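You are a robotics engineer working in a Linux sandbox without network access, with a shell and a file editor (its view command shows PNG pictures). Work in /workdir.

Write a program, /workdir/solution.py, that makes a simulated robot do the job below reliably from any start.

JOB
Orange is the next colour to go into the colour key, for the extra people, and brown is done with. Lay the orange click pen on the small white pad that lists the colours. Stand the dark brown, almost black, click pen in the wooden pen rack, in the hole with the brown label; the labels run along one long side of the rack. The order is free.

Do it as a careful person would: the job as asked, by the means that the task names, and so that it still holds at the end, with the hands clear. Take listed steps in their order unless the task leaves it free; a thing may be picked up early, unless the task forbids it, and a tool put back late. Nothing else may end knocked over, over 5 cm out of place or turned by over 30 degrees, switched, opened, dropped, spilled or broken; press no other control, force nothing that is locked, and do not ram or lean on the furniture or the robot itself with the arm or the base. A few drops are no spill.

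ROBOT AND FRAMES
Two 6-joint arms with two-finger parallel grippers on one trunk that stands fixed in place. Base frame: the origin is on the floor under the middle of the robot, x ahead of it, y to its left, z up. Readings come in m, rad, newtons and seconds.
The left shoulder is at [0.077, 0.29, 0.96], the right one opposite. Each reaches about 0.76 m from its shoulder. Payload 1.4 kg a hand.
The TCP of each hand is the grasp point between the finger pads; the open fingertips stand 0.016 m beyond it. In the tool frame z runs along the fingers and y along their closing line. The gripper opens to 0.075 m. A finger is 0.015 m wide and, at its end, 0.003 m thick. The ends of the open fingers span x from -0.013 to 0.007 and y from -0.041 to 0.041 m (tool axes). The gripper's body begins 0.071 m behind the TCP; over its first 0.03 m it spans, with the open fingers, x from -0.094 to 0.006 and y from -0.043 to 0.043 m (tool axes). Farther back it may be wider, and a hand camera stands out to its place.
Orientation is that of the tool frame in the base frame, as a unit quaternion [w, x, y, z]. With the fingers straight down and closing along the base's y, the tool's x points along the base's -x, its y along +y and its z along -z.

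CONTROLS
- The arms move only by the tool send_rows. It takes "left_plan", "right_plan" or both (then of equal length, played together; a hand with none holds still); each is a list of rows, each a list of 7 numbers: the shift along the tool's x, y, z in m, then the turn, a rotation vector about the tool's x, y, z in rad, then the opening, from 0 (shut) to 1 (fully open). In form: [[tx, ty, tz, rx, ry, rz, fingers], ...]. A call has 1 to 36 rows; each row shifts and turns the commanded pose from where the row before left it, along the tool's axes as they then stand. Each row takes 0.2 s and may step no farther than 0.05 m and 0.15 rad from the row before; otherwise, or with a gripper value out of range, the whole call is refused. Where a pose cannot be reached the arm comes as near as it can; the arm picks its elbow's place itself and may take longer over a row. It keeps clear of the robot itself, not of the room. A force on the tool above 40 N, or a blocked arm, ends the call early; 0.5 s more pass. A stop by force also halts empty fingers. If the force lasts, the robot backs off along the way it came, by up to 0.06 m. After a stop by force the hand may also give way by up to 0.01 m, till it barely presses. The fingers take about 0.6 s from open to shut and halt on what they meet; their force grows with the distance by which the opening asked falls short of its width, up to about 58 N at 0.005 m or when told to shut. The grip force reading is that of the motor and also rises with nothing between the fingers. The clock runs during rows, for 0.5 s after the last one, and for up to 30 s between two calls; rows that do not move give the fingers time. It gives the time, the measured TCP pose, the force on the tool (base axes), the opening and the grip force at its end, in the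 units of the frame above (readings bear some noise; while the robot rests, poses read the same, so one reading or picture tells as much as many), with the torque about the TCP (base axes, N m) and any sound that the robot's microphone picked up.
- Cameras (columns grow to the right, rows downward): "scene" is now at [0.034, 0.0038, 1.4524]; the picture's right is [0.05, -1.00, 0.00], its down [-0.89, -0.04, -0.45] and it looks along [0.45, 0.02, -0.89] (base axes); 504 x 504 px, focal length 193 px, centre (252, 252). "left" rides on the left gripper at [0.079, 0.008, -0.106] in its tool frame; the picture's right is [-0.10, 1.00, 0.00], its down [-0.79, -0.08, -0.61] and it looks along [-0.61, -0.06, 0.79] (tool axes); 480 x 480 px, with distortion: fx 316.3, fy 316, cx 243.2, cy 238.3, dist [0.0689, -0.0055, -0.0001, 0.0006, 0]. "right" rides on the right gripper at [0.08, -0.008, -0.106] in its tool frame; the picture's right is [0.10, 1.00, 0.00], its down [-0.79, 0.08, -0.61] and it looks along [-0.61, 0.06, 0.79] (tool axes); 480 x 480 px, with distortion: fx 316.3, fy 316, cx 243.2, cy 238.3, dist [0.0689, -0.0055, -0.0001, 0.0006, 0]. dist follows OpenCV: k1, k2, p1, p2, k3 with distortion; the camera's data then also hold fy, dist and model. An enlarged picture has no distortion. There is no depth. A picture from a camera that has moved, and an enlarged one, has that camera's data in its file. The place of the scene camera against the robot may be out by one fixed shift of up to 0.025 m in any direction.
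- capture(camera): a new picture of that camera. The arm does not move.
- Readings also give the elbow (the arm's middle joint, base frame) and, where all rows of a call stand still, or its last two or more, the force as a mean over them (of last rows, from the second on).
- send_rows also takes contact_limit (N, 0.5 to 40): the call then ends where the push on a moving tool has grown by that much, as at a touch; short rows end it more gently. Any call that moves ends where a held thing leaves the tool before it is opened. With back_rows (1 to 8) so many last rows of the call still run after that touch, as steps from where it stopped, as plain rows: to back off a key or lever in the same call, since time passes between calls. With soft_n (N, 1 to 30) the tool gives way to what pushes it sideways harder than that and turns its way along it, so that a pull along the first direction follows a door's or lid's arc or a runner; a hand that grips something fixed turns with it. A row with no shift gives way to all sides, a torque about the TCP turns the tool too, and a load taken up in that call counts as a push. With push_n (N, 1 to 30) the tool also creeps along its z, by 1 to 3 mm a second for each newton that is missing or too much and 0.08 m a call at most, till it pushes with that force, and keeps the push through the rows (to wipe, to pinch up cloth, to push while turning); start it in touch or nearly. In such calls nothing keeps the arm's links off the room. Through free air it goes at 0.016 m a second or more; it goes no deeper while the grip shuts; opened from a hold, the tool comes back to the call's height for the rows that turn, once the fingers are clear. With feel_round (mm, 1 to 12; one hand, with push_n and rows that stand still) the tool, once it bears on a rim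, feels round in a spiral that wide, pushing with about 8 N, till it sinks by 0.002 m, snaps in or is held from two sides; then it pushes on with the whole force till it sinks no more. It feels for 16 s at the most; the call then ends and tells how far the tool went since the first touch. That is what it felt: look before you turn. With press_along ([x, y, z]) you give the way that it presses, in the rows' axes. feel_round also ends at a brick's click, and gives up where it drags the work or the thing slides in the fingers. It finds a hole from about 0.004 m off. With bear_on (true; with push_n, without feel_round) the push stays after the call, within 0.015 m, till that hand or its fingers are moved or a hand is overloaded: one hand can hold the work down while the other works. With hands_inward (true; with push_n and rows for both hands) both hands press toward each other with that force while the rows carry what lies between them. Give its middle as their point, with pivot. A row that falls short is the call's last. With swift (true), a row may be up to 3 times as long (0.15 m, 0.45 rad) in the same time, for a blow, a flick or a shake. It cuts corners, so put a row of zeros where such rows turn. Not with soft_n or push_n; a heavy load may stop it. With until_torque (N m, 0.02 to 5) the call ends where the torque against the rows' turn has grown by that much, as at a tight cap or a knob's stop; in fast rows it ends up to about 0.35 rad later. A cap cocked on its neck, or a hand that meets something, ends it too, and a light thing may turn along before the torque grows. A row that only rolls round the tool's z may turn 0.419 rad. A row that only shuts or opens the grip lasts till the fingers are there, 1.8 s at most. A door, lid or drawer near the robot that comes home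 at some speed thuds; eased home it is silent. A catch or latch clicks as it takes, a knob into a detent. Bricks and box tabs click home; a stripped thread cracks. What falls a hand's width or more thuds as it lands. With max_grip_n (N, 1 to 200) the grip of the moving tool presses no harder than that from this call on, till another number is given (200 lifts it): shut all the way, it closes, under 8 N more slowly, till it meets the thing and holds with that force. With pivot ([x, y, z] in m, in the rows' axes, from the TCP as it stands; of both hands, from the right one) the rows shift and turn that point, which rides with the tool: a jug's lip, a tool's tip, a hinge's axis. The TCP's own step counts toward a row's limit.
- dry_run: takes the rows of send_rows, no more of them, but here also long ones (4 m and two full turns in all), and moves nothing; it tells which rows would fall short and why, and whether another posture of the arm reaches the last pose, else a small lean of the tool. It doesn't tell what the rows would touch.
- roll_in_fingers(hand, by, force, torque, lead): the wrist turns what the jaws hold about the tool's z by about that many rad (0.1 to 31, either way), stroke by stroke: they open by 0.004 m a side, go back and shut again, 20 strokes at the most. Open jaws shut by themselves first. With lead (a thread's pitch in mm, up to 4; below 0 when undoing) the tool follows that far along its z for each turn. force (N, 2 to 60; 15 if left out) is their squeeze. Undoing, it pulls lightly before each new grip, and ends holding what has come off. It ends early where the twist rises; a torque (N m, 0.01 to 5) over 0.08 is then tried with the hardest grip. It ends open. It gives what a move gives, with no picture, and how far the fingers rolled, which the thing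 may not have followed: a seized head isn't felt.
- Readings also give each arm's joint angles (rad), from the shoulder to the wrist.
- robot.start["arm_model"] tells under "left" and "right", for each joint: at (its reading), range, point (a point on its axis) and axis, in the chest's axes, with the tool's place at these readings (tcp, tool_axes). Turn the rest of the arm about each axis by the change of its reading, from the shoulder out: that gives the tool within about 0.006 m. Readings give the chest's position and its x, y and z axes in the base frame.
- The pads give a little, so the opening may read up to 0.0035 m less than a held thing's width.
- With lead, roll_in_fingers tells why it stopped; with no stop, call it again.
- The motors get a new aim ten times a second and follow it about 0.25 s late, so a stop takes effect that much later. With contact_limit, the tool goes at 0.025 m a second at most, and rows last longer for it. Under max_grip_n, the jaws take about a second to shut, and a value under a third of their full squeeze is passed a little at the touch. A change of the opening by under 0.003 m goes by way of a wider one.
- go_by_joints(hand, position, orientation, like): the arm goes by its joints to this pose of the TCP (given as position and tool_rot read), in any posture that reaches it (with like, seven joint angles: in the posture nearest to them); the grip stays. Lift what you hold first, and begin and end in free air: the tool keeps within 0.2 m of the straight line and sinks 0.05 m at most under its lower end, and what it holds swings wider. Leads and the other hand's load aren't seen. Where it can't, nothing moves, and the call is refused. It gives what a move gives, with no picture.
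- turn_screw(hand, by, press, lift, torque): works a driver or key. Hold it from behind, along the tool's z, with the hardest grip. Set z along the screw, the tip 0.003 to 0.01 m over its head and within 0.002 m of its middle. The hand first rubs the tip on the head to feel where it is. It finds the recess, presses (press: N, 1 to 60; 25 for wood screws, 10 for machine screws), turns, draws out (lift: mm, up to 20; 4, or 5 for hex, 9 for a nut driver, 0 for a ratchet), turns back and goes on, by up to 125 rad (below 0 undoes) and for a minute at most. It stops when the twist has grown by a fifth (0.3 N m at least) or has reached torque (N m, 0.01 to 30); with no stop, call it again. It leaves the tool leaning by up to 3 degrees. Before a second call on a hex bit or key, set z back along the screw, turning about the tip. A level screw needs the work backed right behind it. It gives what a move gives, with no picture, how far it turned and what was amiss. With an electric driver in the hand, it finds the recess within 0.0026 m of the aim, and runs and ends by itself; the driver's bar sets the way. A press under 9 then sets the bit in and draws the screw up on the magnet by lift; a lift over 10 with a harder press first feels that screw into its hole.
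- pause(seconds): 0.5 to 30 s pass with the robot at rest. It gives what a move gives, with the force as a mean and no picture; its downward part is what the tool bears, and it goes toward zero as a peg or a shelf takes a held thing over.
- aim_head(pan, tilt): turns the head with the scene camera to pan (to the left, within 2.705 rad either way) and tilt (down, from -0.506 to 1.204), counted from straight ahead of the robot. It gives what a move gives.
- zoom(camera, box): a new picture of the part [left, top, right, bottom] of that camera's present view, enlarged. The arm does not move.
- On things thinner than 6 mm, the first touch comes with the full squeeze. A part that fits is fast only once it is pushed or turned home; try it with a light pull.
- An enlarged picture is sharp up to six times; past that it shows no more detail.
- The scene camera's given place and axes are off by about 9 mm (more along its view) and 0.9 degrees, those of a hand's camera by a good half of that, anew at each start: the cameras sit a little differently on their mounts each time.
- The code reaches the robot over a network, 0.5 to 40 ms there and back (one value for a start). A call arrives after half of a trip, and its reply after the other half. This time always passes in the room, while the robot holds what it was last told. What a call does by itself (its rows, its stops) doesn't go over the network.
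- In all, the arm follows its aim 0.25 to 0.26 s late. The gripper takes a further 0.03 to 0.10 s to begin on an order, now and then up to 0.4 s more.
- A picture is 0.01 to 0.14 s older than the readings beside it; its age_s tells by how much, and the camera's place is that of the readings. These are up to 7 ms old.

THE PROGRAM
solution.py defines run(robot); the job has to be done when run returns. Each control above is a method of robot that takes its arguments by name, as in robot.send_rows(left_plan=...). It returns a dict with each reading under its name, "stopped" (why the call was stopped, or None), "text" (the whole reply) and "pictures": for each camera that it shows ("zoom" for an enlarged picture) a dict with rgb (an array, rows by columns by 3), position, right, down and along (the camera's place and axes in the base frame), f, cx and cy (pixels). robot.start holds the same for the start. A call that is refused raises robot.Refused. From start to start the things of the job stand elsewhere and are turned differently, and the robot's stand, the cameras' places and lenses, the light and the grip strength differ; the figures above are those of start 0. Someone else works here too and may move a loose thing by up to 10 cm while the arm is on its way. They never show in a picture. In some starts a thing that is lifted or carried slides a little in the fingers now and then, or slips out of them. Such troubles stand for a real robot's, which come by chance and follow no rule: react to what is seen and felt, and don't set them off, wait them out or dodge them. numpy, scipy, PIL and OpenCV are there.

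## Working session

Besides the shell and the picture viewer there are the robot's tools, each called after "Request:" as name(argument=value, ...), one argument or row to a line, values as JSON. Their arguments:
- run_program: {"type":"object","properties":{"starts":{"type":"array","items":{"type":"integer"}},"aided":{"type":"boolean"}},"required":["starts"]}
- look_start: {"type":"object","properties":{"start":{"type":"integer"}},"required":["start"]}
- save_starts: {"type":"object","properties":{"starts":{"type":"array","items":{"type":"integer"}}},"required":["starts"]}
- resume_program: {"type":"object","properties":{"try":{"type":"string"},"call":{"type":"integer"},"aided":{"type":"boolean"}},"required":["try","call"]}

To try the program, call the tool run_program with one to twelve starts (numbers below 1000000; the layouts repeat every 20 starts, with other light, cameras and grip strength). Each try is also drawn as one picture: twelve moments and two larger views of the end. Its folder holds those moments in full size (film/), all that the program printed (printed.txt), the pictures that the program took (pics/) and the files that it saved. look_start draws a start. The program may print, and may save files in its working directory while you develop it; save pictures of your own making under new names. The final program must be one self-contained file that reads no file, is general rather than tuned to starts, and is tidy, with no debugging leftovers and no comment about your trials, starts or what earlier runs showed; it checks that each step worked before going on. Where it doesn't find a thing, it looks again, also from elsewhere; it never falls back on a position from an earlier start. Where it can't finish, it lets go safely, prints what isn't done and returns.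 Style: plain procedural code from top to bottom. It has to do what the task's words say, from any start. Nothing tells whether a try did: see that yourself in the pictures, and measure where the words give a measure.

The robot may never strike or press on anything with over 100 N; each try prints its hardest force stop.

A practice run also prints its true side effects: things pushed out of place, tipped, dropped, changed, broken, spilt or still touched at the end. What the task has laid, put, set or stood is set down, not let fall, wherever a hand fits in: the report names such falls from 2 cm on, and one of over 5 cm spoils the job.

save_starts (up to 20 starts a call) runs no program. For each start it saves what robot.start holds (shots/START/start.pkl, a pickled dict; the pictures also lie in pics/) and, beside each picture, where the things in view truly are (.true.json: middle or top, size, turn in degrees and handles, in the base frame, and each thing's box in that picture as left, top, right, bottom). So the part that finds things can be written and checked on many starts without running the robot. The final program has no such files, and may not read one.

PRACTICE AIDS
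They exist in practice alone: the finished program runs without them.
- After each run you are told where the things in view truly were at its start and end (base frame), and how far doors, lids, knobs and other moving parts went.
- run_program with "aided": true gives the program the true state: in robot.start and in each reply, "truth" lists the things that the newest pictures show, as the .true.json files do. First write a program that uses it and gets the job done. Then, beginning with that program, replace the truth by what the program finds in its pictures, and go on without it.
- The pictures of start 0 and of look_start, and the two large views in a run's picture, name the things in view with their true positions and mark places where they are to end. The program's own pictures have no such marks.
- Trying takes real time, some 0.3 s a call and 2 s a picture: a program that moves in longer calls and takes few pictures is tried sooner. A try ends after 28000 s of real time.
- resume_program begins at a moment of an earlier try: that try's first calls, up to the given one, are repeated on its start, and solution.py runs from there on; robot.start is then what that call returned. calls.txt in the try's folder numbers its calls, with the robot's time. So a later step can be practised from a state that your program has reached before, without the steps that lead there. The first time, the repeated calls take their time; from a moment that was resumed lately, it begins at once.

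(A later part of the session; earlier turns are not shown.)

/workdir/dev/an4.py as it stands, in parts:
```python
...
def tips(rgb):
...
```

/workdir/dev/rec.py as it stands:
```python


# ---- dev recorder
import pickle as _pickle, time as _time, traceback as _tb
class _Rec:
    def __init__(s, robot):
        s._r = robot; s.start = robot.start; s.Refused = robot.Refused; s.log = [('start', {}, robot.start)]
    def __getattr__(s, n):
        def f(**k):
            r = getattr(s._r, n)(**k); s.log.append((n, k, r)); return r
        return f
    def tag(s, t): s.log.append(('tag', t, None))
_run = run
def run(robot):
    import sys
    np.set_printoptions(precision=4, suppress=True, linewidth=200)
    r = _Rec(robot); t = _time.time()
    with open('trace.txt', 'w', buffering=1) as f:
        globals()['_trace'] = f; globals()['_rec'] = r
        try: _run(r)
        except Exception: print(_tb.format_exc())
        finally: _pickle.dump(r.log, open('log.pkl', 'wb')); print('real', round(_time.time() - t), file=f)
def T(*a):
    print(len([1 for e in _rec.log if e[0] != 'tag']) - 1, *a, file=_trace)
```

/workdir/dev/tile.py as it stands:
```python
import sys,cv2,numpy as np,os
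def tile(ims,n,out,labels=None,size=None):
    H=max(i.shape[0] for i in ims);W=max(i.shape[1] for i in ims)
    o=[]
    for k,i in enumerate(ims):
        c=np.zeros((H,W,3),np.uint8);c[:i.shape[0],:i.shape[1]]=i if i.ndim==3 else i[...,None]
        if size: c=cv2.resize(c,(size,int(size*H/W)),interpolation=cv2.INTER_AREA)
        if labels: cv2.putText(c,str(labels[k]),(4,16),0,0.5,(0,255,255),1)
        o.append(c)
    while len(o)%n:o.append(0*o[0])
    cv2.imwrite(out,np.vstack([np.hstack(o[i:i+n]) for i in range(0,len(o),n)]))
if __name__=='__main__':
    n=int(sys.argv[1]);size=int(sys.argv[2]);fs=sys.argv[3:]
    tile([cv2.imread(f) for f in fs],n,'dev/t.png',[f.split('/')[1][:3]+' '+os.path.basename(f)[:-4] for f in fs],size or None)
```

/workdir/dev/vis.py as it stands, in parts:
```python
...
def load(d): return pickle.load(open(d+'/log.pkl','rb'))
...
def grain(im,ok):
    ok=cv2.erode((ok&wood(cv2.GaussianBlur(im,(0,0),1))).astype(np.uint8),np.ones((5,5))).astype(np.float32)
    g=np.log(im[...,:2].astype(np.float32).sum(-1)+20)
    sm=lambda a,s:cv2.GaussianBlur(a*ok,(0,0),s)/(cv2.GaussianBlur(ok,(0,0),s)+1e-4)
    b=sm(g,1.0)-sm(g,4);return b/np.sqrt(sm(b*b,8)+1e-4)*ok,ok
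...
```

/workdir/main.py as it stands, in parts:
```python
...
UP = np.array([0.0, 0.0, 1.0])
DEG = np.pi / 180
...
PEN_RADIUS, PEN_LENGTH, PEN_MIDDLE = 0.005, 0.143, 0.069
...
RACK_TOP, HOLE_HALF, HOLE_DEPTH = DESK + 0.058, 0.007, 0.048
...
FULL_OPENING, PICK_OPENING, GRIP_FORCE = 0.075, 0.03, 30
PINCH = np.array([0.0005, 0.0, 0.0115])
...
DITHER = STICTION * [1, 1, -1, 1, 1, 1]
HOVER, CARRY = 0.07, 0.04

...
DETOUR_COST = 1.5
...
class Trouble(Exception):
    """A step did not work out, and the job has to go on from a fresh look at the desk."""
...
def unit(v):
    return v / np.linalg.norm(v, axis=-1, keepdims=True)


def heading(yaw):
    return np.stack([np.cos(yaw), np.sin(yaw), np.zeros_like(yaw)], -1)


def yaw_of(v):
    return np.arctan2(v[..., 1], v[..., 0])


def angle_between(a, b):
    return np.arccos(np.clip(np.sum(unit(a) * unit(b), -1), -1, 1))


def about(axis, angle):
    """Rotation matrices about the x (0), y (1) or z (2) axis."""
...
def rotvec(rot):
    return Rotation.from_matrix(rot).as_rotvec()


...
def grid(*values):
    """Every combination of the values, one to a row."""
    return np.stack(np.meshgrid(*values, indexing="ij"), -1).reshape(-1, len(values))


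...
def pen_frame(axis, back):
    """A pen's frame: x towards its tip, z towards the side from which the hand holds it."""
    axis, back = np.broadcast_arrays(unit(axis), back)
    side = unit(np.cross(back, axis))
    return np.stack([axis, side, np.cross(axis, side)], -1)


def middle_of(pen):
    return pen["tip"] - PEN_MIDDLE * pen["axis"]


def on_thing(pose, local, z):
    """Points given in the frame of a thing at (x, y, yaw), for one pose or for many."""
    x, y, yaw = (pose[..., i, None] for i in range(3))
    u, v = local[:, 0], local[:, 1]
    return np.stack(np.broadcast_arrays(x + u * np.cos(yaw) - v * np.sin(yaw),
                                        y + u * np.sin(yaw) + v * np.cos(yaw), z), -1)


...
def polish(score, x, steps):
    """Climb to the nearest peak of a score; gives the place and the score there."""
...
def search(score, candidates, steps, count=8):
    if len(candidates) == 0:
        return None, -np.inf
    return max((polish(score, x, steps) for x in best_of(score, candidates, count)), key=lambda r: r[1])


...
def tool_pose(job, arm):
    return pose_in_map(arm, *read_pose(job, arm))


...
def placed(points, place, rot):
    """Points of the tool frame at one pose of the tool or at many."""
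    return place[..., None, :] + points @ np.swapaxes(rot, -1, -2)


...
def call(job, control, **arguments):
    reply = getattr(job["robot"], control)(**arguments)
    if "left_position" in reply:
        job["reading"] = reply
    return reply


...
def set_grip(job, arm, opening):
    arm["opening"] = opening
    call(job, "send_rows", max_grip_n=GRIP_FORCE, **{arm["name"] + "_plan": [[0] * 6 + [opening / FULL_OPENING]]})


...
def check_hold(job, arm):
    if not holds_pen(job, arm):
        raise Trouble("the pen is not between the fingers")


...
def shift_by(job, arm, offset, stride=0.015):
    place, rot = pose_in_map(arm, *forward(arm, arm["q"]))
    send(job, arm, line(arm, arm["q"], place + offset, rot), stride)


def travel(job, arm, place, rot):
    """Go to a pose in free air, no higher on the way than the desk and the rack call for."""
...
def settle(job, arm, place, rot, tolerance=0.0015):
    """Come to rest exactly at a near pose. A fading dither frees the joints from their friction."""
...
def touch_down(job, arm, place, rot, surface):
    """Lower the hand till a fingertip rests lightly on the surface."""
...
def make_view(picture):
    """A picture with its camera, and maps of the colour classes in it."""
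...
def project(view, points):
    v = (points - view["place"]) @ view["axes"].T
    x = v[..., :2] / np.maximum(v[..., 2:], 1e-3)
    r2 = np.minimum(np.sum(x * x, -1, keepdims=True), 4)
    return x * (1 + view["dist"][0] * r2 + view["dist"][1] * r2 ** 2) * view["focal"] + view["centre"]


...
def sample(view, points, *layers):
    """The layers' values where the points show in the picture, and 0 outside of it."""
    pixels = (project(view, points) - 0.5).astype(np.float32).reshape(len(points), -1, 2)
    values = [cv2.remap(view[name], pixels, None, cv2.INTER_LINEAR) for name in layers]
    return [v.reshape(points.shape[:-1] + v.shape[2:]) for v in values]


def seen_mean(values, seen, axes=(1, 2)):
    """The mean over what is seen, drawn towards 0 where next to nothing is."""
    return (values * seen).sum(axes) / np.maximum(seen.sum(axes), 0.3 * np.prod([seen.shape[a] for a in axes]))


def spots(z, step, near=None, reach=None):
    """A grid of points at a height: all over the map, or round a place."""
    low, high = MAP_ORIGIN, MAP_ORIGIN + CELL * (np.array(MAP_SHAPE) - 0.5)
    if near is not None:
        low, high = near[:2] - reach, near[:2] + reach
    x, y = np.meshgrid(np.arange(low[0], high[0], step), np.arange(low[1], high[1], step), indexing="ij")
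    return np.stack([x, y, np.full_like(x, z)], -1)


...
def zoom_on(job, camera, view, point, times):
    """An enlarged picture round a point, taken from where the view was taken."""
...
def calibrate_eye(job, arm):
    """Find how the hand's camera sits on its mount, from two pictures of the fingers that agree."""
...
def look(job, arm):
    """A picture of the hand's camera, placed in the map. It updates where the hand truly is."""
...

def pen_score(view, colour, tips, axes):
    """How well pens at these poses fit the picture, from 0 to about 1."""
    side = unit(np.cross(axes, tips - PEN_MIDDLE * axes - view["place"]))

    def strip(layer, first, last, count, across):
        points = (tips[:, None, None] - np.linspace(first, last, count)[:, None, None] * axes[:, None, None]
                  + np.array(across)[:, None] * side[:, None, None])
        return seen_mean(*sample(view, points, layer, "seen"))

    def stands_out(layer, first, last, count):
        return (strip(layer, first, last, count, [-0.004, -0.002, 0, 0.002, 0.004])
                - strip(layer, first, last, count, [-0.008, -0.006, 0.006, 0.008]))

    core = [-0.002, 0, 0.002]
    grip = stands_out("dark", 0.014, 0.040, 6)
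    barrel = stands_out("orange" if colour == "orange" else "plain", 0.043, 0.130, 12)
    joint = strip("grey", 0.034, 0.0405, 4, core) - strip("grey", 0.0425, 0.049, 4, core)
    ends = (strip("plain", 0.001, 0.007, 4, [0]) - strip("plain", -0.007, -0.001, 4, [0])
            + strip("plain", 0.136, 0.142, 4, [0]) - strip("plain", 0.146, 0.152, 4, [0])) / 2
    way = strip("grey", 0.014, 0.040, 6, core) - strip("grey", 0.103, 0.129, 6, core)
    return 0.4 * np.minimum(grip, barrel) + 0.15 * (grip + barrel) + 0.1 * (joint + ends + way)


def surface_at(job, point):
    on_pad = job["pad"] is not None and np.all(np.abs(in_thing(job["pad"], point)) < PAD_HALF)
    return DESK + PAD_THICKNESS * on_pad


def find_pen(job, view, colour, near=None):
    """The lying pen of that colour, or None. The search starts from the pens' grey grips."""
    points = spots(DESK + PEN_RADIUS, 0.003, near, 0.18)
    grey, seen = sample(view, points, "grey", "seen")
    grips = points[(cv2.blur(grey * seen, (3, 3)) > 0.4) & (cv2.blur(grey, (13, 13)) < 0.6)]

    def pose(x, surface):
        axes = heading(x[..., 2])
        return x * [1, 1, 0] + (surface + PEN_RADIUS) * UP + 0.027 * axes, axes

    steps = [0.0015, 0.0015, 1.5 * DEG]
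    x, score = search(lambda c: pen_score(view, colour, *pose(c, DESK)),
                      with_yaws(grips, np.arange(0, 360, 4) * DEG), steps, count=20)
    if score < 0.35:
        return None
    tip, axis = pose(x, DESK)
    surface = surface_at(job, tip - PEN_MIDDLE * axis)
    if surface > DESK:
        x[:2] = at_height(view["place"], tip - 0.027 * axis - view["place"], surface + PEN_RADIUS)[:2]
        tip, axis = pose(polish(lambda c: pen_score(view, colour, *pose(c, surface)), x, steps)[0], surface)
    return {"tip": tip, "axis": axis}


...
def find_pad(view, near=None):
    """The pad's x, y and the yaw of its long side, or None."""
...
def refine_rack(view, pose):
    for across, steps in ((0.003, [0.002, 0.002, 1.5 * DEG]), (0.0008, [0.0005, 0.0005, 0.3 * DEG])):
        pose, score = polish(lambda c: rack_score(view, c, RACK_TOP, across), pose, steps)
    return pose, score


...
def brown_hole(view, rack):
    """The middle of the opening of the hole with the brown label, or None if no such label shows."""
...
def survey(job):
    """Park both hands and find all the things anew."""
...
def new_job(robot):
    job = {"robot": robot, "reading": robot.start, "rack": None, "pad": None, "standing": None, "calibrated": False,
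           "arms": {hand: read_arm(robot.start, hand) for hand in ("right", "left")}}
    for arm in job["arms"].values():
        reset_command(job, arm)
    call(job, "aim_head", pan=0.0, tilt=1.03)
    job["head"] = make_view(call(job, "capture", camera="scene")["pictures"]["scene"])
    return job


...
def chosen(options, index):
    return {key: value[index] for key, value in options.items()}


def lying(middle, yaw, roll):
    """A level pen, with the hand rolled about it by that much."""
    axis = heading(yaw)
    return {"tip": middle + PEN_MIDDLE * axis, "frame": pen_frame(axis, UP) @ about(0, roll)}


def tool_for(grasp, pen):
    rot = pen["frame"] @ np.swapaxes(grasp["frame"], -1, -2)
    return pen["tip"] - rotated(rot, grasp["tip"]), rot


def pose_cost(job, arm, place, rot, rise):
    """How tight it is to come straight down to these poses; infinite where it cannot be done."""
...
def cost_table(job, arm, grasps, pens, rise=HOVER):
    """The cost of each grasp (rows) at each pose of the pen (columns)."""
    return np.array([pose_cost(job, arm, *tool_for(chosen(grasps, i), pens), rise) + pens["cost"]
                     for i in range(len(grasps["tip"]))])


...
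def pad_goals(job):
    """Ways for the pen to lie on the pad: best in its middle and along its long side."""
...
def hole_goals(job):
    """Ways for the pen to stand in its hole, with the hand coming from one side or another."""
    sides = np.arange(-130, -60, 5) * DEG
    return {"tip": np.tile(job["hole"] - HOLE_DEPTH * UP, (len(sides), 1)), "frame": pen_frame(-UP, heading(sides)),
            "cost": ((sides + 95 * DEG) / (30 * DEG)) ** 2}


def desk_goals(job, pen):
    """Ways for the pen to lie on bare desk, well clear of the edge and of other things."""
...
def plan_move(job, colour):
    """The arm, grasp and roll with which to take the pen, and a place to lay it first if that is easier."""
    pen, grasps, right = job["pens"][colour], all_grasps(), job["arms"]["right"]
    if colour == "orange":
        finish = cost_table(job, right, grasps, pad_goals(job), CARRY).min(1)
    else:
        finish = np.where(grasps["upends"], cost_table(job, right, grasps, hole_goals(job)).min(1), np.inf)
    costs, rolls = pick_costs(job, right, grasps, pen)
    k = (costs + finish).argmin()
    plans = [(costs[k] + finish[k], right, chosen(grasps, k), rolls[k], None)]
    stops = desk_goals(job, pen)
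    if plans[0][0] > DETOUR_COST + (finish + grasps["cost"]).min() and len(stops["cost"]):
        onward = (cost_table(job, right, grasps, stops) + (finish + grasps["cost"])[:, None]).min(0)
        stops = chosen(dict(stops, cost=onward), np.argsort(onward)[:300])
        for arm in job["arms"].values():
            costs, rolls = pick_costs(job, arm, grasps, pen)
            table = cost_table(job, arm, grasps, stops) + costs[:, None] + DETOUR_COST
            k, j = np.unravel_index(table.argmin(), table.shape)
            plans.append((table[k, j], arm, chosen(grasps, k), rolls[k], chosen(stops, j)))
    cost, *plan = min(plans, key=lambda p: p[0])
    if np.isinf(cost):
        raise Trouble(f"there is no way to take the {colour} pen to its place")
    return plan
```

```bash
cd /workdir; python3 - <<'E'
s=open('main.py').read()
s=s.replace("HOVER, CARRY = 0.07, 0.04","HOVER, CARRY, SKIM = 0.08, 0.04, 0.014")
s=s.replace('''        onward = (cost_table(job, right, grasps, stops) + (finish + grasps["cost"])[:, None]).min(0)
        stops = chosen(dict(stops, cost=onward), np.argsort(onward)[:300])
''','''        useful = np.argsort(finish + grasps["cost"])[:30 if colour == "orange" else 3]
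        onward = (cost_table(job, right, chosen(grasps, useful), stops) + (finish + grasps["cost"])[useful, None]).min(0)
        stops = chosen(dict(stops, cost=onward), np.argsort(onward)[:150])
''')
s=s.replace('''    stops = desk_goals(job, pen)
    if plans[0][0] > DETOUR_COST + (finish''','''    stops, detour = desk_goals(job, pen), DETOUR_COST * (1 + 2 * job["detours"][colour])
    if plans[0][0] > detour + (finish''').replace("costs[:, None] + DETOUR_COST","costs[:, None] + detour")
s=s.replace('''"standing": None, "calibrated": False,
''','''"standing": None, "calibrated": False,
           "detours": {"orange": 0, "brown": 0},
''')
s+='''

def best_goal(job, arm, goals):
    """The easiest of the goals for the pen as it now sits in the hand."""
    costs = pose_cost(job, arm, *tool_for(arm["held"], goals), CARRY) + goals["cost"]
    if not np.isfinite(costs).any():
        raise Trouble("the pen cannot be put down as it is held")
    return chosen(goals, costs.argmin())


def watching_pose(job, arm):
    """A pose from which the hand's camera looks at the hole from the side, past its own fingers."""
    side, slope, roll = grid(np.arange(50, 150, 10), [35, 40, 45, 50], [-30, -15, 0, 15, 30]).T * DEG
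    sight = -heading(side) * np.cos(slope)[:, None] - UP * np.sin(slope)[:, None]
    right = unit(np.cross(UP, sight))
    axes = np.stack([right, np.cross(sight, right), sight], -1) @ about(2, roll) @ about(0, -16 * DEG)
    eye_place, eye_rot = arm["eye"]
    rot = axes @ eye_rot
    place = job["hole"] + 0.025 * UP - 0.28 * sight + axes @ eye_place
    liking = ((side - 90 * DEG) / (30 * DEG)) ** 2 + ((slope - 38 * DEG) / (12 * DEG)) ** 2 + (roll / (40 * DEG)) ** 2
    k = (np.minimum(pose_cost(job, arm, place, rot, 0), 99) + liking).argmin()
    return place[k], rot[k]


# ---------------------------------------------------------------- the steps

def sure_look(job, arm):
    """A look that is placed in the map; from a little higher where the first shows too little grain."""
    for rise in (0, 0.02, 0.03):
        if rise:
            shift_by(job, arm, rise * UP)
        view = look(job, arm)
        if view["sure"]:
            return view
    raise Trouble(f"the {arm['name']} camera cannot tell where it is")


def pen_under_hand(job, view, colour, expected):
    pen = find_pen(job, view, colour, middle_of(expected))
    if (pen is None or np.linalg.norm(middle_of(pen) - middle_of(expected)) > 0.02
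            or angle_between(pen["axis"], expected["axis"]) > 10 * DEG):
        raise Trouble(f"the {colour} pen is not where it was")
    return pen


def take_pen(job, arm, colour, grasp, roll):
    def pose(of):
        return tool_for(grasp, lying(middle_of(of), yaw_of(of["axis"]), roll))

    pen = job["pens"][colour]
    place, rot = pose(pen)
    arm["opening"] = PICK_OPENING
    travel(job, arm, place + HOVER * UP, rot)
    pen = pen_under_hand(job, sure_look(job, arm), colour, pen)
    place, rot = pose(pen)
    travel(job, arm, place + 2 * SKIM * UP, rot)
    for _ in range(4):
        settle(job, arm, place + SKIM * UP, rot)
        pen = pen_under_hand(job, look(job, arm), colour, pen)
        place, rot = pose(pen)
        at, turned = tool_pose(job, arm)
        if np.linalg.norm((at - place)[:2]) < 0.003 and np.linalg.norm(rotvec(turned @ rot.T)) < 3 * DEG:
            break
    touch_down(job, arm, place, rot, pen["tip"][2] - PEN_RADIUS)
    set_grip(job, arm, 0)
    check_hold(job, arm)
    at, turned = tool_pose(job, arm)
    axis = unit(pen["axis"] @ turned * [1, 0, 1])
    arm["held"] = {"tip": (pen["tip"] - at) @ turned * [1, 0, 1], "frame": pen_frame(axis, -UP), "from": pen}
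    shift_by(job, arm, CARRY * UP)
    check_hold(job, arm)


def release(job, arm, way):
    """Open the fingers a little and draw them off that way."""
    set_grip(job, arm, 0.022)
    arm["held"] = None
    shift_by(job, arm, way)


def lay_down(job, arm, goal):
    """Lower the pen from just above the goal, and let go once it rests there."""
    place, rot = tool_for(arm["held"], goal)
    travel(job, arm, place + SKIM * UP, rot)
    look(job, arm)
    check_hold(job, arm)
    touch_down(job, arm, place, rot, goal["tip"][2] - PEN_RADIUS)
    release(job, arm, 0.05 * UP)


def carry_over(job, arm, goal):
    place, rot = tool_for(arm["held"], goal)
    travel(job, arm, place + CARRY * UP, rot)
    check_hold(job, arm)
    return look(job, arm)


def lay_on_desk(job, arm, goal):
    carry_over(job, arm, goal)
    lay_down(job, arm, goal)


def lay_on_pad(job, arm):
    for _ in range(4):
        view = carry_over(job, arm, best_goal(job, arm, pad_goals(job)))
        pad = find_pad(view, job["pad"])
        if pad is None:
            shift_by(job, arm, 0.06 * UP)
            pad = find_pad(look(job, arm), job["pad"])
        if pad is None:
            break
        moved = np.linalg.norm(pad[:2] - job["pad"][:2]) > 0.015
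        job["pad"] = pad
        if not moved:
            return lay_down(job, arm, best_goal(job, arm, pad_goals(job)))
    raise Trouble("the pad is not where it was")
'''
open('main.py','w').write(s)
E
cat > dev/instr.py <<'E'

# ---- dev instrumentation
def _truth(name):
    for n,k,r in reversed(_rec.log):
        if n!='tag' and 'truth' in r:
            for t in r['truth']:
                if t['name']==name: return np.array(t.get('centre') or t.get('top')), t['yaw'], t.get('tilt')
def _wrap(name, fmt):
    f=globals()[name]
    def g(*a,**k):
        r=f(*a,**k)
        try: T(name, fmt(r,*a,**k))
        except Exception as e: T(name,'fmt error',repr(e))
        return r
    globals()[name]=g
def _mm(v): return np.round(np.array(v)*1000,1)
def _deg(R): return np.round(rotvec(R)/DEG,1)
def _pen(p): return None if p is None else f"{_mm(middle_of(p))} {yaw_of(p['axis'])/DEG:.1f}"
def _pose(p): return None if p is None else f"{_mm(p[:2])} {p[2]/DEG:.1f}"
def _lk(r,job,arm):
    _rec.tag(('look',arm['name'],r['axes'],r['place'],r['sure']))
    return f"{arm['name']} sure={r['sure']} shift{_mm(arm['shift'])} twist{_deg(arm['twist'])} at{_mm(tool_pose(job,arm)[0])}"
_wrap('look',_lk)
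_wrap('find_pen',lambda r,job,view,c,near=None:f"{c} {_pen(r)}")
_wrap('find_pad',lambda r,*a:_pose(r))
def _sv(r,job):
    _rec.tag(('survey',job['head']['axes'],job['head']['place'].copy(),job['rack'],job['hole'],job['pad'],job['pens']))
    return f"rack {_pose(job['rack'])} hole {job['hole']}"
_wrap('survey',_sv)
_wrap('calibrate_eye',lambda r,job,arm:f"{arm['name']} {_mm(arm['eye'][0])}")
_wrap('settle',lambda r,job,arm,p,R,*a,**k:f"miss{_mm(tool_pose(job,arm)[0]-p)} {_deg(tool_pose(job,arm)[1]@R.T)}")
_wrap('glide',lambda r,job,arm,p,R:f"miss{_mm(tool_pose(job,arm)[0]-p)} F{job['reading'][arm['name']+'_wrist_force']}")
_wrap('touch_down',lambda r,job,arm,p,R,s:f"miss{_mm(tool_pose(job,arm)[0]-p)} F{job['reading'][arm['name']+'_wrist_force']}")
_wrap('set_grip',lambda r,job,arm,o:f"{o} w{job['reading'][arm['name']+'_width']} f{job['reading'][arm['name']+'_grip_force']} at{_mm(tool_pose(job,arm)[0])}")
def _g(g):
    ax=g['frame'][:,0];f=np.sign(ax[0]);return f"f{f:+.0f} lean{np.degrees(np.arcsin(ax[2]*f)):.0f} s{(g['tip']-PINCH)@ax*1000:.0f} deep{-(g['tip']-PINCH)@g['frame'][:,2]*1000:.1f}"
_wrap('plan_move',lambda r,job,c:f"{c} {r[0]['name']} {_g(r[1])} roll{r[2]/DEG:.0f} "+('' if r[3] is None else f"via {_pen(dict(tip=r[3]['tip'],axis=r[3]['frame'][:,0]))}"))
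_wrap('take_pen',lambda r,job,arm,*a:_g(arm['held']))
E
cat > dev/t_run1.py <<'E'

def run(robot):
    job = new_job(robot)
    survey(job)
    for arm in job['arms'].values():
        calibrate_eye(job, arm)
    for colour in ('orange','brown','brown'):
        arm, grasp, roll, stop = plan_move(job, colour)
        take_pen(job, arm, colour, grasp, roll)
        if stop is not None:
            lay_on_desk(job, arm, stop); job['detours'][colour]+=1
        elif colour=='orange':
            lay_on_pad(job, arm)
        else:
            left=job['arms']['left']; left['opening']=FULL_OPENING
            travel(job,left,*watching_pose(job,left))
            look(job,left)
            goal=best_goal(job,arm,hole_goals(job)); place,rot=tool_for(arm['held'],goal)
            travel(job,arm,place+(HOLE_DEPTH+0.035)*UP,rot)
            v=look(job,left)
            zoom_on(job,'left',v,job['hole']+0.04*UP,2)
            zoom_on(job,'scene',job['head'],job['hole']+0.03*UP,6)
            call(job,'capture',camera='right')
            T('model tip',placed(arm['held']['tip'][None],*tool_pose(job,arm)))
            return
        survey(job)
E
cat > dev/build.sh <<'E'
#!/bin/sh
cd /workdir; cat main.py $1 dev/instr.py dev/rec.py > solution.py; python3 -c "import ast;ast.parse(open('solution.py').read())"
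E
chmod +x dev/build.sh; dev/build.sh dev/t_run1.py
```

```text
(no output)
```

Request:
run_program(
  starts=[3],
  aided=true,
)

```text
start 3: the program ran to its end; ended at 147 s after 61 calls; force stops 0; side effects: pen brown is still touched; picture: runs/009_start3/film.png
truly, at the start (base frame, m): orange click pen middle [0.441, -0.024, 0.765], turned 87.0 degrees; color key pad middle [0.593, -0.262, 0.763], turned 95.0 degrees; brown click pen middle [0.316, 0.056, 0.765], turned 124.0 degrees; brown rack hole top [0.377, 0.175, 0.77], turned -45.0 degrees; pen rack middle [0.368, 0.184, 0.789], turned -45.0 degrees; brown pen clip middle [0.341, 0.019, 0.772], turned to -0.0 degrees (shut 0.0, open 9.0); orange pen button middle [0.437, -0.088, 0.765], slid to -0.0 (shut 0.0, open 0.008); brown pen button middle [0.352, 0.003, 0.765], slid to -0.0 (shut 0.0, open 0.008); orange pen clip middle [0.438, -0.069, 0.772], turned to -0.0 degrees (shut 0.0, open 9.0); red pen button middle [0.503, 0.204, 0.765], slid to -0.0 (shut 0.0, open 0.008); lime green pen button middle [0.539, 0.085, 0.765], slid to -0.0 (shut 0.0, open 0.008); green pen button middle [0.532, 0.199, 0.765], slid to 0.0035 (shut 0.0, open 0.008); blue pen button middle [0.551, 0.099, 0.765], slid to 0.0035 (shut 0.0, open 0.008); coaster middle [0.403, 0.346, 0.763], turned -45.0 degrees; blue pen clip middle [0.56, 0.084, 0.769], turned to -0.0 degrees (shut 0.0, open 9.0); green pen clip middle [0.547, 0.207, 0.769], turned to -0.0 degrees (shut 0.0, open 9.0)
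truly, at the end (base frame, m): orange click pen middle [0.588, -0.262, 0.772], turned 5.0 degrees; color key pad middle [0.593, -0.262, 0.763], turned 95.0 degrees; brown click pen middle [0.388, 0.178, 0.912], turned -5.0 degrees; brown rack hole top [0.377, 0.175, 0.77], turned -45.0 degrees; brown pen clip middle [0.385, 0.171, 0.957], turned to -0.0 degrees (shut 0.0, open 9.0); brown pen button middle [0.385, 0.178, 0.976], slid to -0.0 (shut 0.0, open 0.008); pen rack middle [0.368, 0.184, 0.789], turned -45.0 degrees; teal pen button middle [0.487, 0.231, 0.765], slid to -0.0 (shut 0.0, open 0.008); red pen button middle [0.503, 0.204, 0.765], slid to -0.0 (shut 0.0, open 0.008); purple pen button middle [0.5, 0.229, 0.765], slid to -0.0 (shut 0.0, open 0.008); red pen clip middle [0.512, 0.222, 0.771], turned to -0.0 degrees (shut 0.0, open 9.0); teal pen clip middle [0.495, 0.249, 0.769], turned to -0.0 degrees (shut 0.0, open 9.0); coaster middle [0.403, 0.346, 0.763], turned -45.0 degrees; purple pen clip middle [0.518, 0.239, 0.769], turned to -0.0 degrees (shut 0.0, open 9.0); green pen button middle [0.532, 0.199, 0.765], slid to 0.0035 (shut 0.0, open 0.008); green pen clip middle [0.547, 0.207, 0.769], turned to -0.0 degrees (shut 0.0, open 9.0)
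truly, parts that move: brown pen clip turns from 0 (shut) to 9 (open) degrees: -0 at the start, -0 to -0 on the way, -0 at the end; orange pen button slides from 0 (shut) to 8 (open) mm: -0 at the start, -0 to -0 on the way, -0 at the end; brown pen button slides from 0 (shut) to 8 (open) mm: -0 at the start, -0 to -0 on the way, -0 at the end; orange pen clip turns from 0 (shut) to 9 (open) degrees: -0 at the start, -0 to -0 on the way, -0 at the end; red pen button slides from 0 (shut) to 8 (open) mm: -0 at the start, -0 to -0 on the way, -0 at the end; lime green pen button slides from 0 (shut) to 8 (open) mm: -0 at the start, -0 to -0 on the way, -0 at the end; green pen button slides from 0 (shut) to 8 (open) mm: 3.5 at the start, 3.5 to 3.5 on the way, 3.5 at the end; blue pen button slides from 0 (shut) to 8 (open) mm: 3.5 at the start, 3.5 to 3.5 on the way, 3.5 at the end
```

```bash
cd /workdir; cat runs/009_start3/trace.txt; ls runs/009_start3/pics | grep png | tr '\n' ' '
```

```text
13 find_pad [ 593.1 -250.6] 4.5
13 find_pen orange [441.2 -12.5 765. ] 87.0
13 find_pen brown [317.2  67.5 765. ] 125.1
13 survey rack [367.9 195.6] 135.0 hole [0.3771 0.1864 0.818 ]
16 calibrate_eye right [  1.8  -2.2 135.7]
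19 calibrate_eye left [ -2.1  -4.3 145.4]
19 plan_move orange right f-1 lean-20 s70 deep0.0 roll0 
21 look right sure=True shift[ 4.2 10.9 -4. ] twist[-2.5 -1.8  3.7] at[447.3  -8.7 855.2]
21 find_pen orange [441.3  -9.2 765. ] 86.8
24 settle miss[-0.7  0.8 -0.1] [-0.1  0.2  0.1]
25 look right sure=True shift[ 4.9  9.8 -3.9] twist[-2.5 -1.8  3.5] at[441. -14. 790.]
25 find_pen orange [441.  -11.6 765. ] 86.9
26 glide miss[-0.8 -0.2  0.1] F[0.0, 0.0, 2.1]
26 touch_down miss[-0.8 -0.2 -0.1] F[0.0, 0.0, 2.1]
27 set_grip 0 w0.0088 f37.7 at[441.5 -15.8 776.1]
28 take_pen f-1 lean-20 s70 deep0.2
30 look right sure=True shift[-0.4 12.8 -2.2] twist[-2.9  1.3  3.9] at[ 584.4 -245.8  828.2]
30 find_pad None
32 look right sure=True shift[-0.5 12.8 -2.6] twist[-2.8  1.3  3.9] at[ 583.3 -246.1  882.8]
32 find_pad [ 592.5 -251.1] 5.0
34 look right sure=True shift[-0.9 13.5 -2.8] twist[-3.1  1.3  3.8] at[ 588.4 -247.9  801.3]
35 glide miss[-2.5  0.9  0.6] F[2.0, 1.0, 1.5]
35 touch_down miss[-2.5  0.9  0.2] F[2.0, 1.0, 1.5]
36 set_grip 0.022 w0.0215 f0.3 at[ 586.  -250.3  783.2]
44 find_pad [ 593.3 -250.7] 4.6
44 find_pen orange [ 592.1 -248.   772. ] 2.1
44 find_pen brown [317.7  66.9 765. ] 125.3
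44 survey rack [367.9 195.6] 135.0 hole [0.3771 0.1864 0.818 ]
44 plan_move brown right f+1 lean20 s80 deep0.0 roll0 
46 look right sure=True shift[-0.7  8.6 -6.9] twist[-2.3 -1.1  4.2] at[325.6  47.6 855.1]
46 find_pen brown [315.8  66.8 765. ] 124.2
49 settle miss[-0.9  0.1  0.6] [ 0.  -0.1  0.3]
50 look right sure=True shift[ 0.2  7.9 -6.8] twist[-2.9 -0.7  4.2] at[324.4  53.5 790.3]
50 find_pen brown [317.5  67.3 765. ] 125.1
51 glide miss[ 0.3 -1.2  0.9] F[-3.4, -2.5, 2.0]
51 touch_down miss[ 0.3 -1.2  0.7] F[-3.4, -2.5, 2.0]
52 set_grip 0 w0.0091 f35.7 at[326.7  53.3 776.2]
53 take_pen f+1 lean20 s81 deep0.6
55 look left sure=True shift[-0.7 11.6  2.1] twist[-3.2  1.6  3.3] at[360.4 281.  961.1]
58 look left sure=True shift[-0.6 11.6  1.9] twist[-3.2  1.5  3.4] at[360.2 280.8 960.8]
61 model tip [[0.378  0.1843 0.847 ]]
real 238
000_left.png 000_right.png 000_scene.png 004_scene.png 008_zoom.png 009_zoom.png 010_zoom.png 011_zoom.png 012_zoom.png 013_zoom.png 014_zoom.png 016_right.png 019_right.png 020_left.png 022_left.png 025_right.png 030_right.png 037_right.png 039_right.png 042_right.png 048_zoom.png 049_zoom.png 050_zoom.png 051_zoom.png 052_zoom.png 053_zoom.png 056_right.png 061_right.png 067_left.png 071_left.png 072_zoom.png 073_zoom.png 074_right.png 
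```

View /workdir/runs/009_start3/film.png

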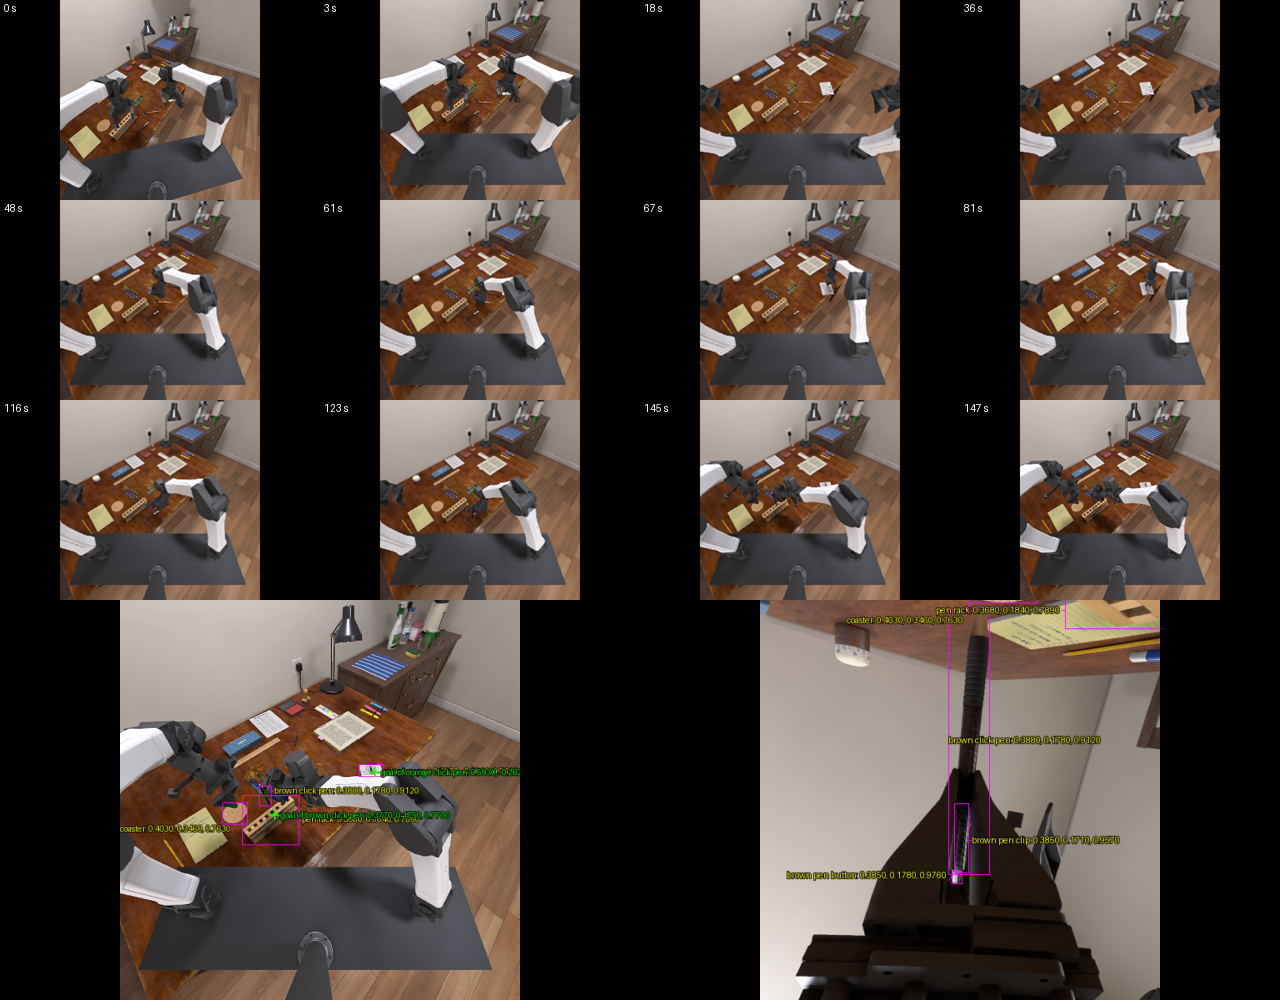

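```bash
cd /workdir; P=runs/009_start3/pics; python3 dev/tile.py 3 0 $P/071_left.png $P/072_zoom.png $P/073_zoom.png $P/030_right.png $P/037_right.png $P/061_right.png
```

```text
(no output)
```

View /workdir/dev/t.png

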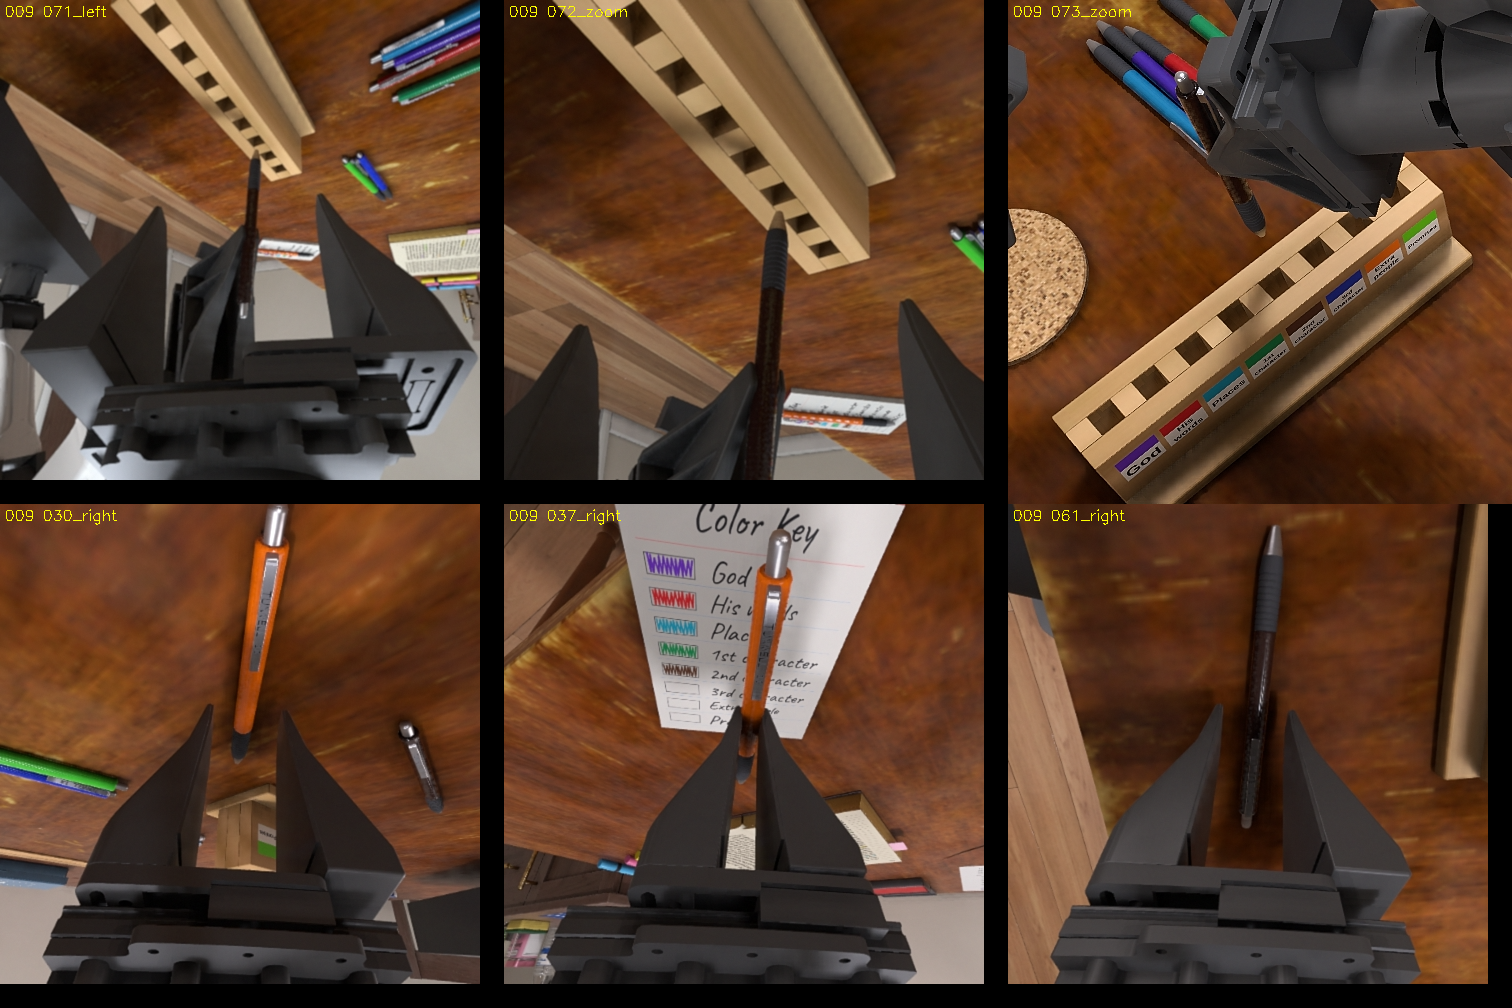

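```bash
cd /workdir; python3 - <<'E'
s=open('main.py').read()
old=s[s.index("def pen_score(view"):s.index("def surface_at(")]
new='''def pen_radius(along):
    return np.interp(along, [-0.001, 0, 0.0114, 0.0115, 0.0415, 0.0416, 0.134, 0.135, 0.143, 0.144],
                     [0, 0.0015, 0.0042, 0.0052, 0.0052, 0.0049, 0.0049, 0.003, 0.003, 0])


def on_pen(view, tips, axes, along, across):
    """Points on the side of each pen that faces the camera, or beside the pen."""
    side = unit(np.cross(axes, tips - PEN_MIDDLE * axes - view["place"]))
    bulge = np.sqrt(np.maximum(pen_radius(along) ** 2 - across ** 2, 0))
    return tips[:, None] + np.c_[-along, across, bulge] @ np.stack([axes, side, np.cross(axes, side)], 1)


def pen_strips(view, tips, axes):
    """Two measures of a layer along a stretch of each pen: its mean, and how it stands out from beside."""
    def strip(layer, first, last, count, across=(-0.002, 0, 0.002)):
        points = on_pen(view, tips, axes, *grid(np.linspace(first, last, count), across).T)
        values, seen = sample(view, points, layer, "seen")
        return (values * seen).sum(1) / np.maximum(seen.sum(1), 0.3 * seen.shape[1])

    def stands_out(layer, first, last, count):
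        return (strip(layer, first, last, count, [-0.004, -0.002, 0, 0.002, 0.004])
                - strip(layer, first, last, count, [-0.008, -0.006, 0.006, 0.008]))

    return strip, stands_out


def lying_score(view, colour, tips, axes):
    """How well lying pens at these poses fit the picture, from 0 to about 1."""
    strip, stands_out = pen_strips(view, tips, axes)
    grip = stands_out("dark", 0.014, 0.040, 6)
    barrel = stands_out("orange" if colour == "orange" else "plain", 0.043, 0.130, 12)
    joint = strip("grey", 0.034, 0.0405, 4) - strip("grey", 0.0425, 0.049, 4)
    ends = (strip("plain", 0.001, 0.007, 4, [0]) - strip("plain", -0.007, -0.001, 4, [0])
            + strip("plain", 0.136, 0.142, 4, [0]) - strip("plain", 0.146, 0.152, 4, [0])) / 2
    way = strip("grey", 0.014, 0.040, 6) - strip("grey", 0.103, 0.129, 6)
    return 0.4 * np.minimum(grip, barrel) + 0.15 * (grip + barrel) + 0.1 * (joint + ends + way)


def grip_score(view, tips, axes):
    """How well the grey grips of held pens at these poses fit the picture, from 0 to about 1."""
    strip, stands_out = pen_strips(view, tips, axes)
    ends = (strip("grey", 0.0125, 0.020, 4) - strip("grey", 0.003, 0.0105, 4, [0])
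            + strip("grey", 0.033, 0.0405, 4) - strip("grey", 0.0425, 0.050, 4)) / 2
    return 0.6 * stands_out("grey", 0.013, 0.040, 7) + 0.4 * ends


def outline_score(view, tips, axes, first, last):
    """How much the colour changes across both edges of a stretch of these pens, from 0 to 1."""
    along, side = grid(np.arange(first, last, 0.003), [-1, 1]).T
    inside, outside = (np.log(12 + sample(view, on_pen(view, tips, axes, along, side * (pen_radius(along) + margin)),
                                          "rgb")[0]) for margin in (-0.0008, 0.0008))
    return np.tanh(np.linalg.norm(inside - outside, axis=-1) / 0.6).mean(1)


def find_held_pen(views, guess, reach):
    """The upright pen near the guess, from two views of its lower half, or None."""
    def pose(x):
        axes = unit(guess["axis"] + x[..., 3:] @ np.eye(3)[:2])
        return x[..., :3] + 0.027 * axes, axes

    def score(x, outline):
        scores = [grip_score(view, *pose(x)) + (outline and outline_score(view, *pose(x), 0.004, 0.068))
                  for view in views]
        return np.min(scores, 0) + np.mean(scores, 0)

    offsets = np.arange(-reach, reach + 0.001, 0.0025)
    starts = grid(offsets, offsets, offsets[::2], [0], [0]) + np.r_[guess["tip"] - 0.027 * guess["axis"], 0, 0]
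    x = search(lambda c: score(c, 0), starts, [0.0015, 0.0015, 0.002, 0.08, 0.08], count=5)[0]
    x = polish(lambda c: score(c, 1), x, [0.0005, 0.0005, 0.001, 0.03, 0.03])[0]
    if min(grip_score(view, *pose(x[None]))[0] for view in views) < 0.35:
        return None
    return dict(zip(("tip", "axis"), pose(x)))


'''
s=s.replace(old,new).replace("pen_score(view, colour, *pose","lying_score(view, colour, *pose")
old=s[s.index("def seen_mean("):s.index("def spots(")]
s=s.replace(old,'')
open('main.py','w').write(s)
E
cat > dev/off.py <<'E'
import sys,pickle,time;sys.path[:0]=['.','dev']
from main import *
import main
np.set_printoptions(precision=4,suppress=True,linewidth=200)
from tile import tile
def events(d):
    """yield (kind, view, truthdict, ctx)"""
    log=pickle.load(open(d+'/log.pkl','rb'));return log
def tr(r): return {t['name']:t for t in r.get('truth',[])}
def draw_pen(view,pen,im=None,sc=1):
    im=np.clip(view['rgb'],0,255).astype(np.uint8)[...,::-1].copy() if im is None else im
    if sc!=1: im=cv2.resize(im,None,fx=sc,fy=sc,interpolation=cv2.INTER_CUBIC)
    if pen is None: return im
    al=np.r_[np.arange(0,0.143,0.004)];
    for sd in(-1,1):
        for p in project(view,on_pen(view,pen['tip'][None],pen['axis'][None],al,sd*pen_radius(al))[0]): cv2.circle(im,tuple(int(c) for c in p*sc),0,(0,255,0),1)
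    for a in(0.0115,0.0415):
        ac=np.linspace(-0.005,0.005,5)
        for p in project(view,on_pen(view,pen['tip'][None],pen['axis'][None],a+0*ac,ac)[0]): cv2.circle(im,tuple(int(c) for c in p*sc),0,(0,255,255),1)
    return im
E
cat > dev/t2.py <<'E'
from off import *
log=events('runs/009_start3')
for n,k,r in log:
    if n=='tag' and k[0]=='survey': sv=k
    if n=='tag' and k[0]=='look': lk=k
    if n=='zoom':
        if k['camera']=='left': L=dict(make_view(r['pictures']['zoom']),axes=lk[2],place=lk[3].copy())
        else: S=dict(make_view(r['pictures']['zoom']),axes=sv[1],place=sv[2].copy());T=tr(r)
rack=sv[3]
for v in(S,L):
    p,sc=refine_rack(v,rack);print(p-rack,sc,brown_hole(v,p))
    v['place'][:2]-=(on_thing(p,np.array([[-0.013,0]]),0)-on_thing(rack,np.array([[-0.013,0]]),0))[0,:2]
t=time.time();pen=find_held_pen([S,L],{'tip':np.array([0.378,0.1843,0.847]),'axis':-UP},0.035);print(time.time()-t,pen,pen['tip']-0.067*pen['axis']-sv[4],[grip_score(v,pen['tip'][None],pen['axis'][None]) for v in(S,L)])
print(np.array(T['brown click pen']['centre'])-[0.377,0.175,0.818],T['brown pen button'])
tile([draw_pen(v,pen,sc=1.5) for v in(S,L)]+[cv2.resize((v['grey']*255).astype(np.uint8),None,fx=1,fy=1) for v in (S,L)],2,'dev/t.png')
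E
python3 dev/t2.py
```

```text
Traceback (most recent call last):
  File "/workdir/dev/t2.py", line 8, in <module>
    else: S=dict(make_view(r['pictures']['zoom']),axes=sv[1],place=sv[2].copy());T=tr(r)
                                                       ^^
NameError: name 'sv' is not defined
```

View /workdir/dev/t.png

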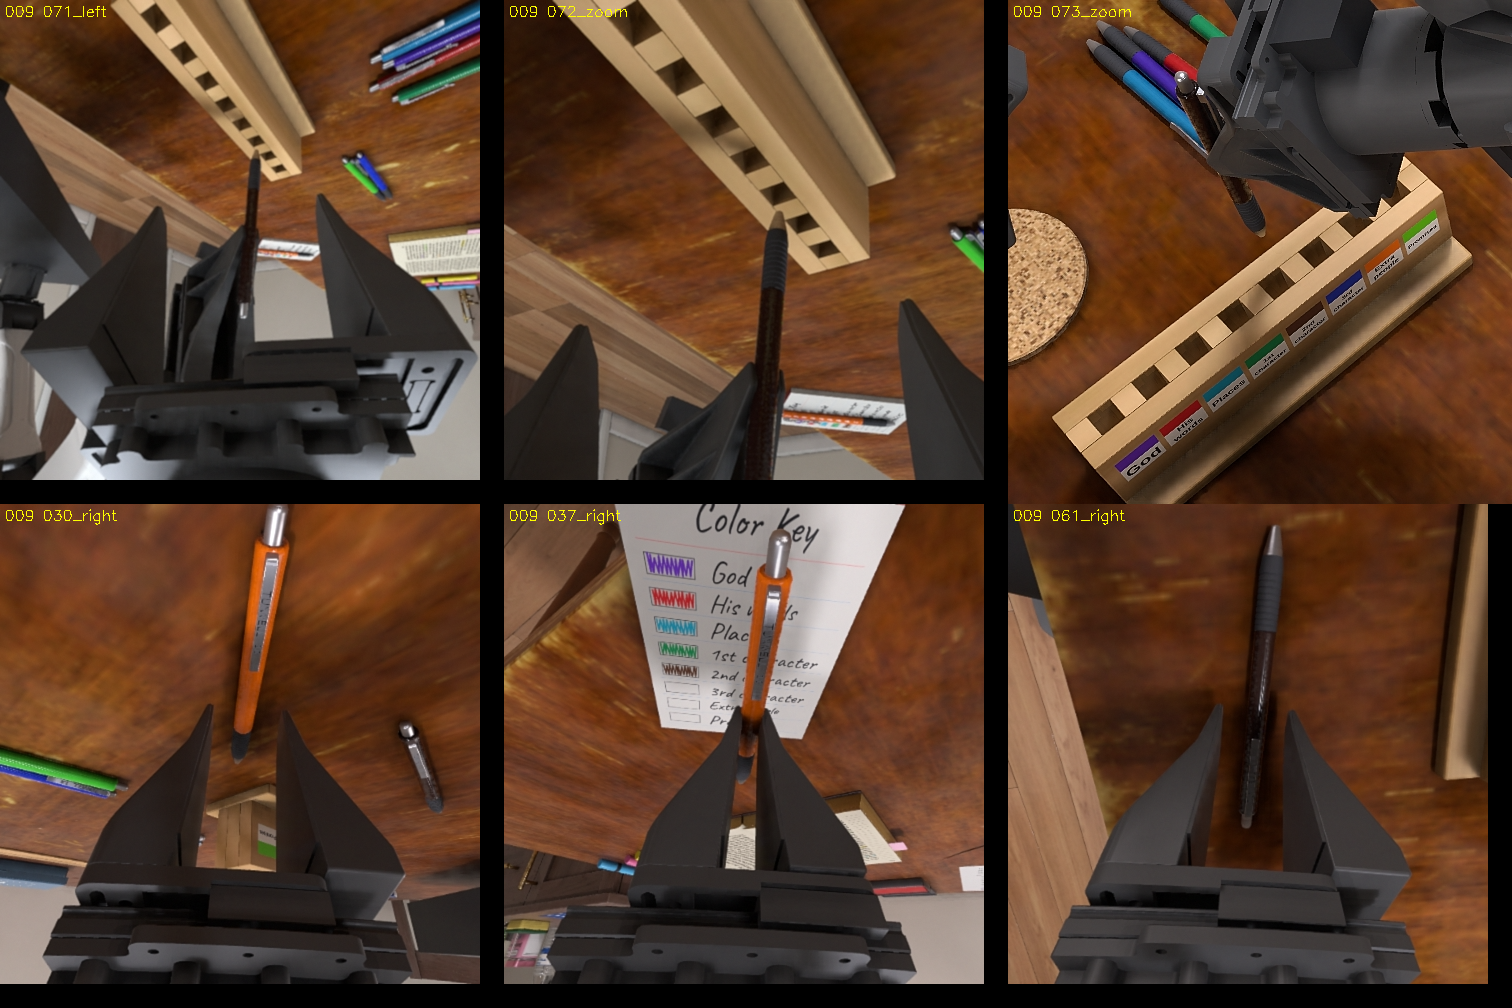

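```bash
cd /workdir; sed -i "s/    if n=='zoom':/    if n=='zoom' and 'lk' in dir():/; s/^tile(.*/tile([draw_pen(v,pen) for v in(S,L)],2,'dev\/t.png')/" dev/t2.py; python3 dev/t2.py
```

```text
[0.     0.0001 0.001 ] 0.87896854 [0.3771 0.1864 0.818 ]
[ 0.0001  0.0007 -0.0029] 0.5965107 None
1.7014503479003906 {'tip': array([0.3914, 0.1899, 0.8449]), 'axis': array([ 0.0543,  0.0081, -0.9985])} [0.0107 0.003  0.0938] [array([0.716], dtype=float32), array([0.7633], dtype=float32)]
[0.011 0.003 0.094] {'name': 'brown pen button', 'centre': [0.385, 0.178, 0.976], 'moves': 'slides', 'axis': [0.04, 0.0, -1.0], 'now': -0.0, 'shut_open': [0.0, 0.008]}
```

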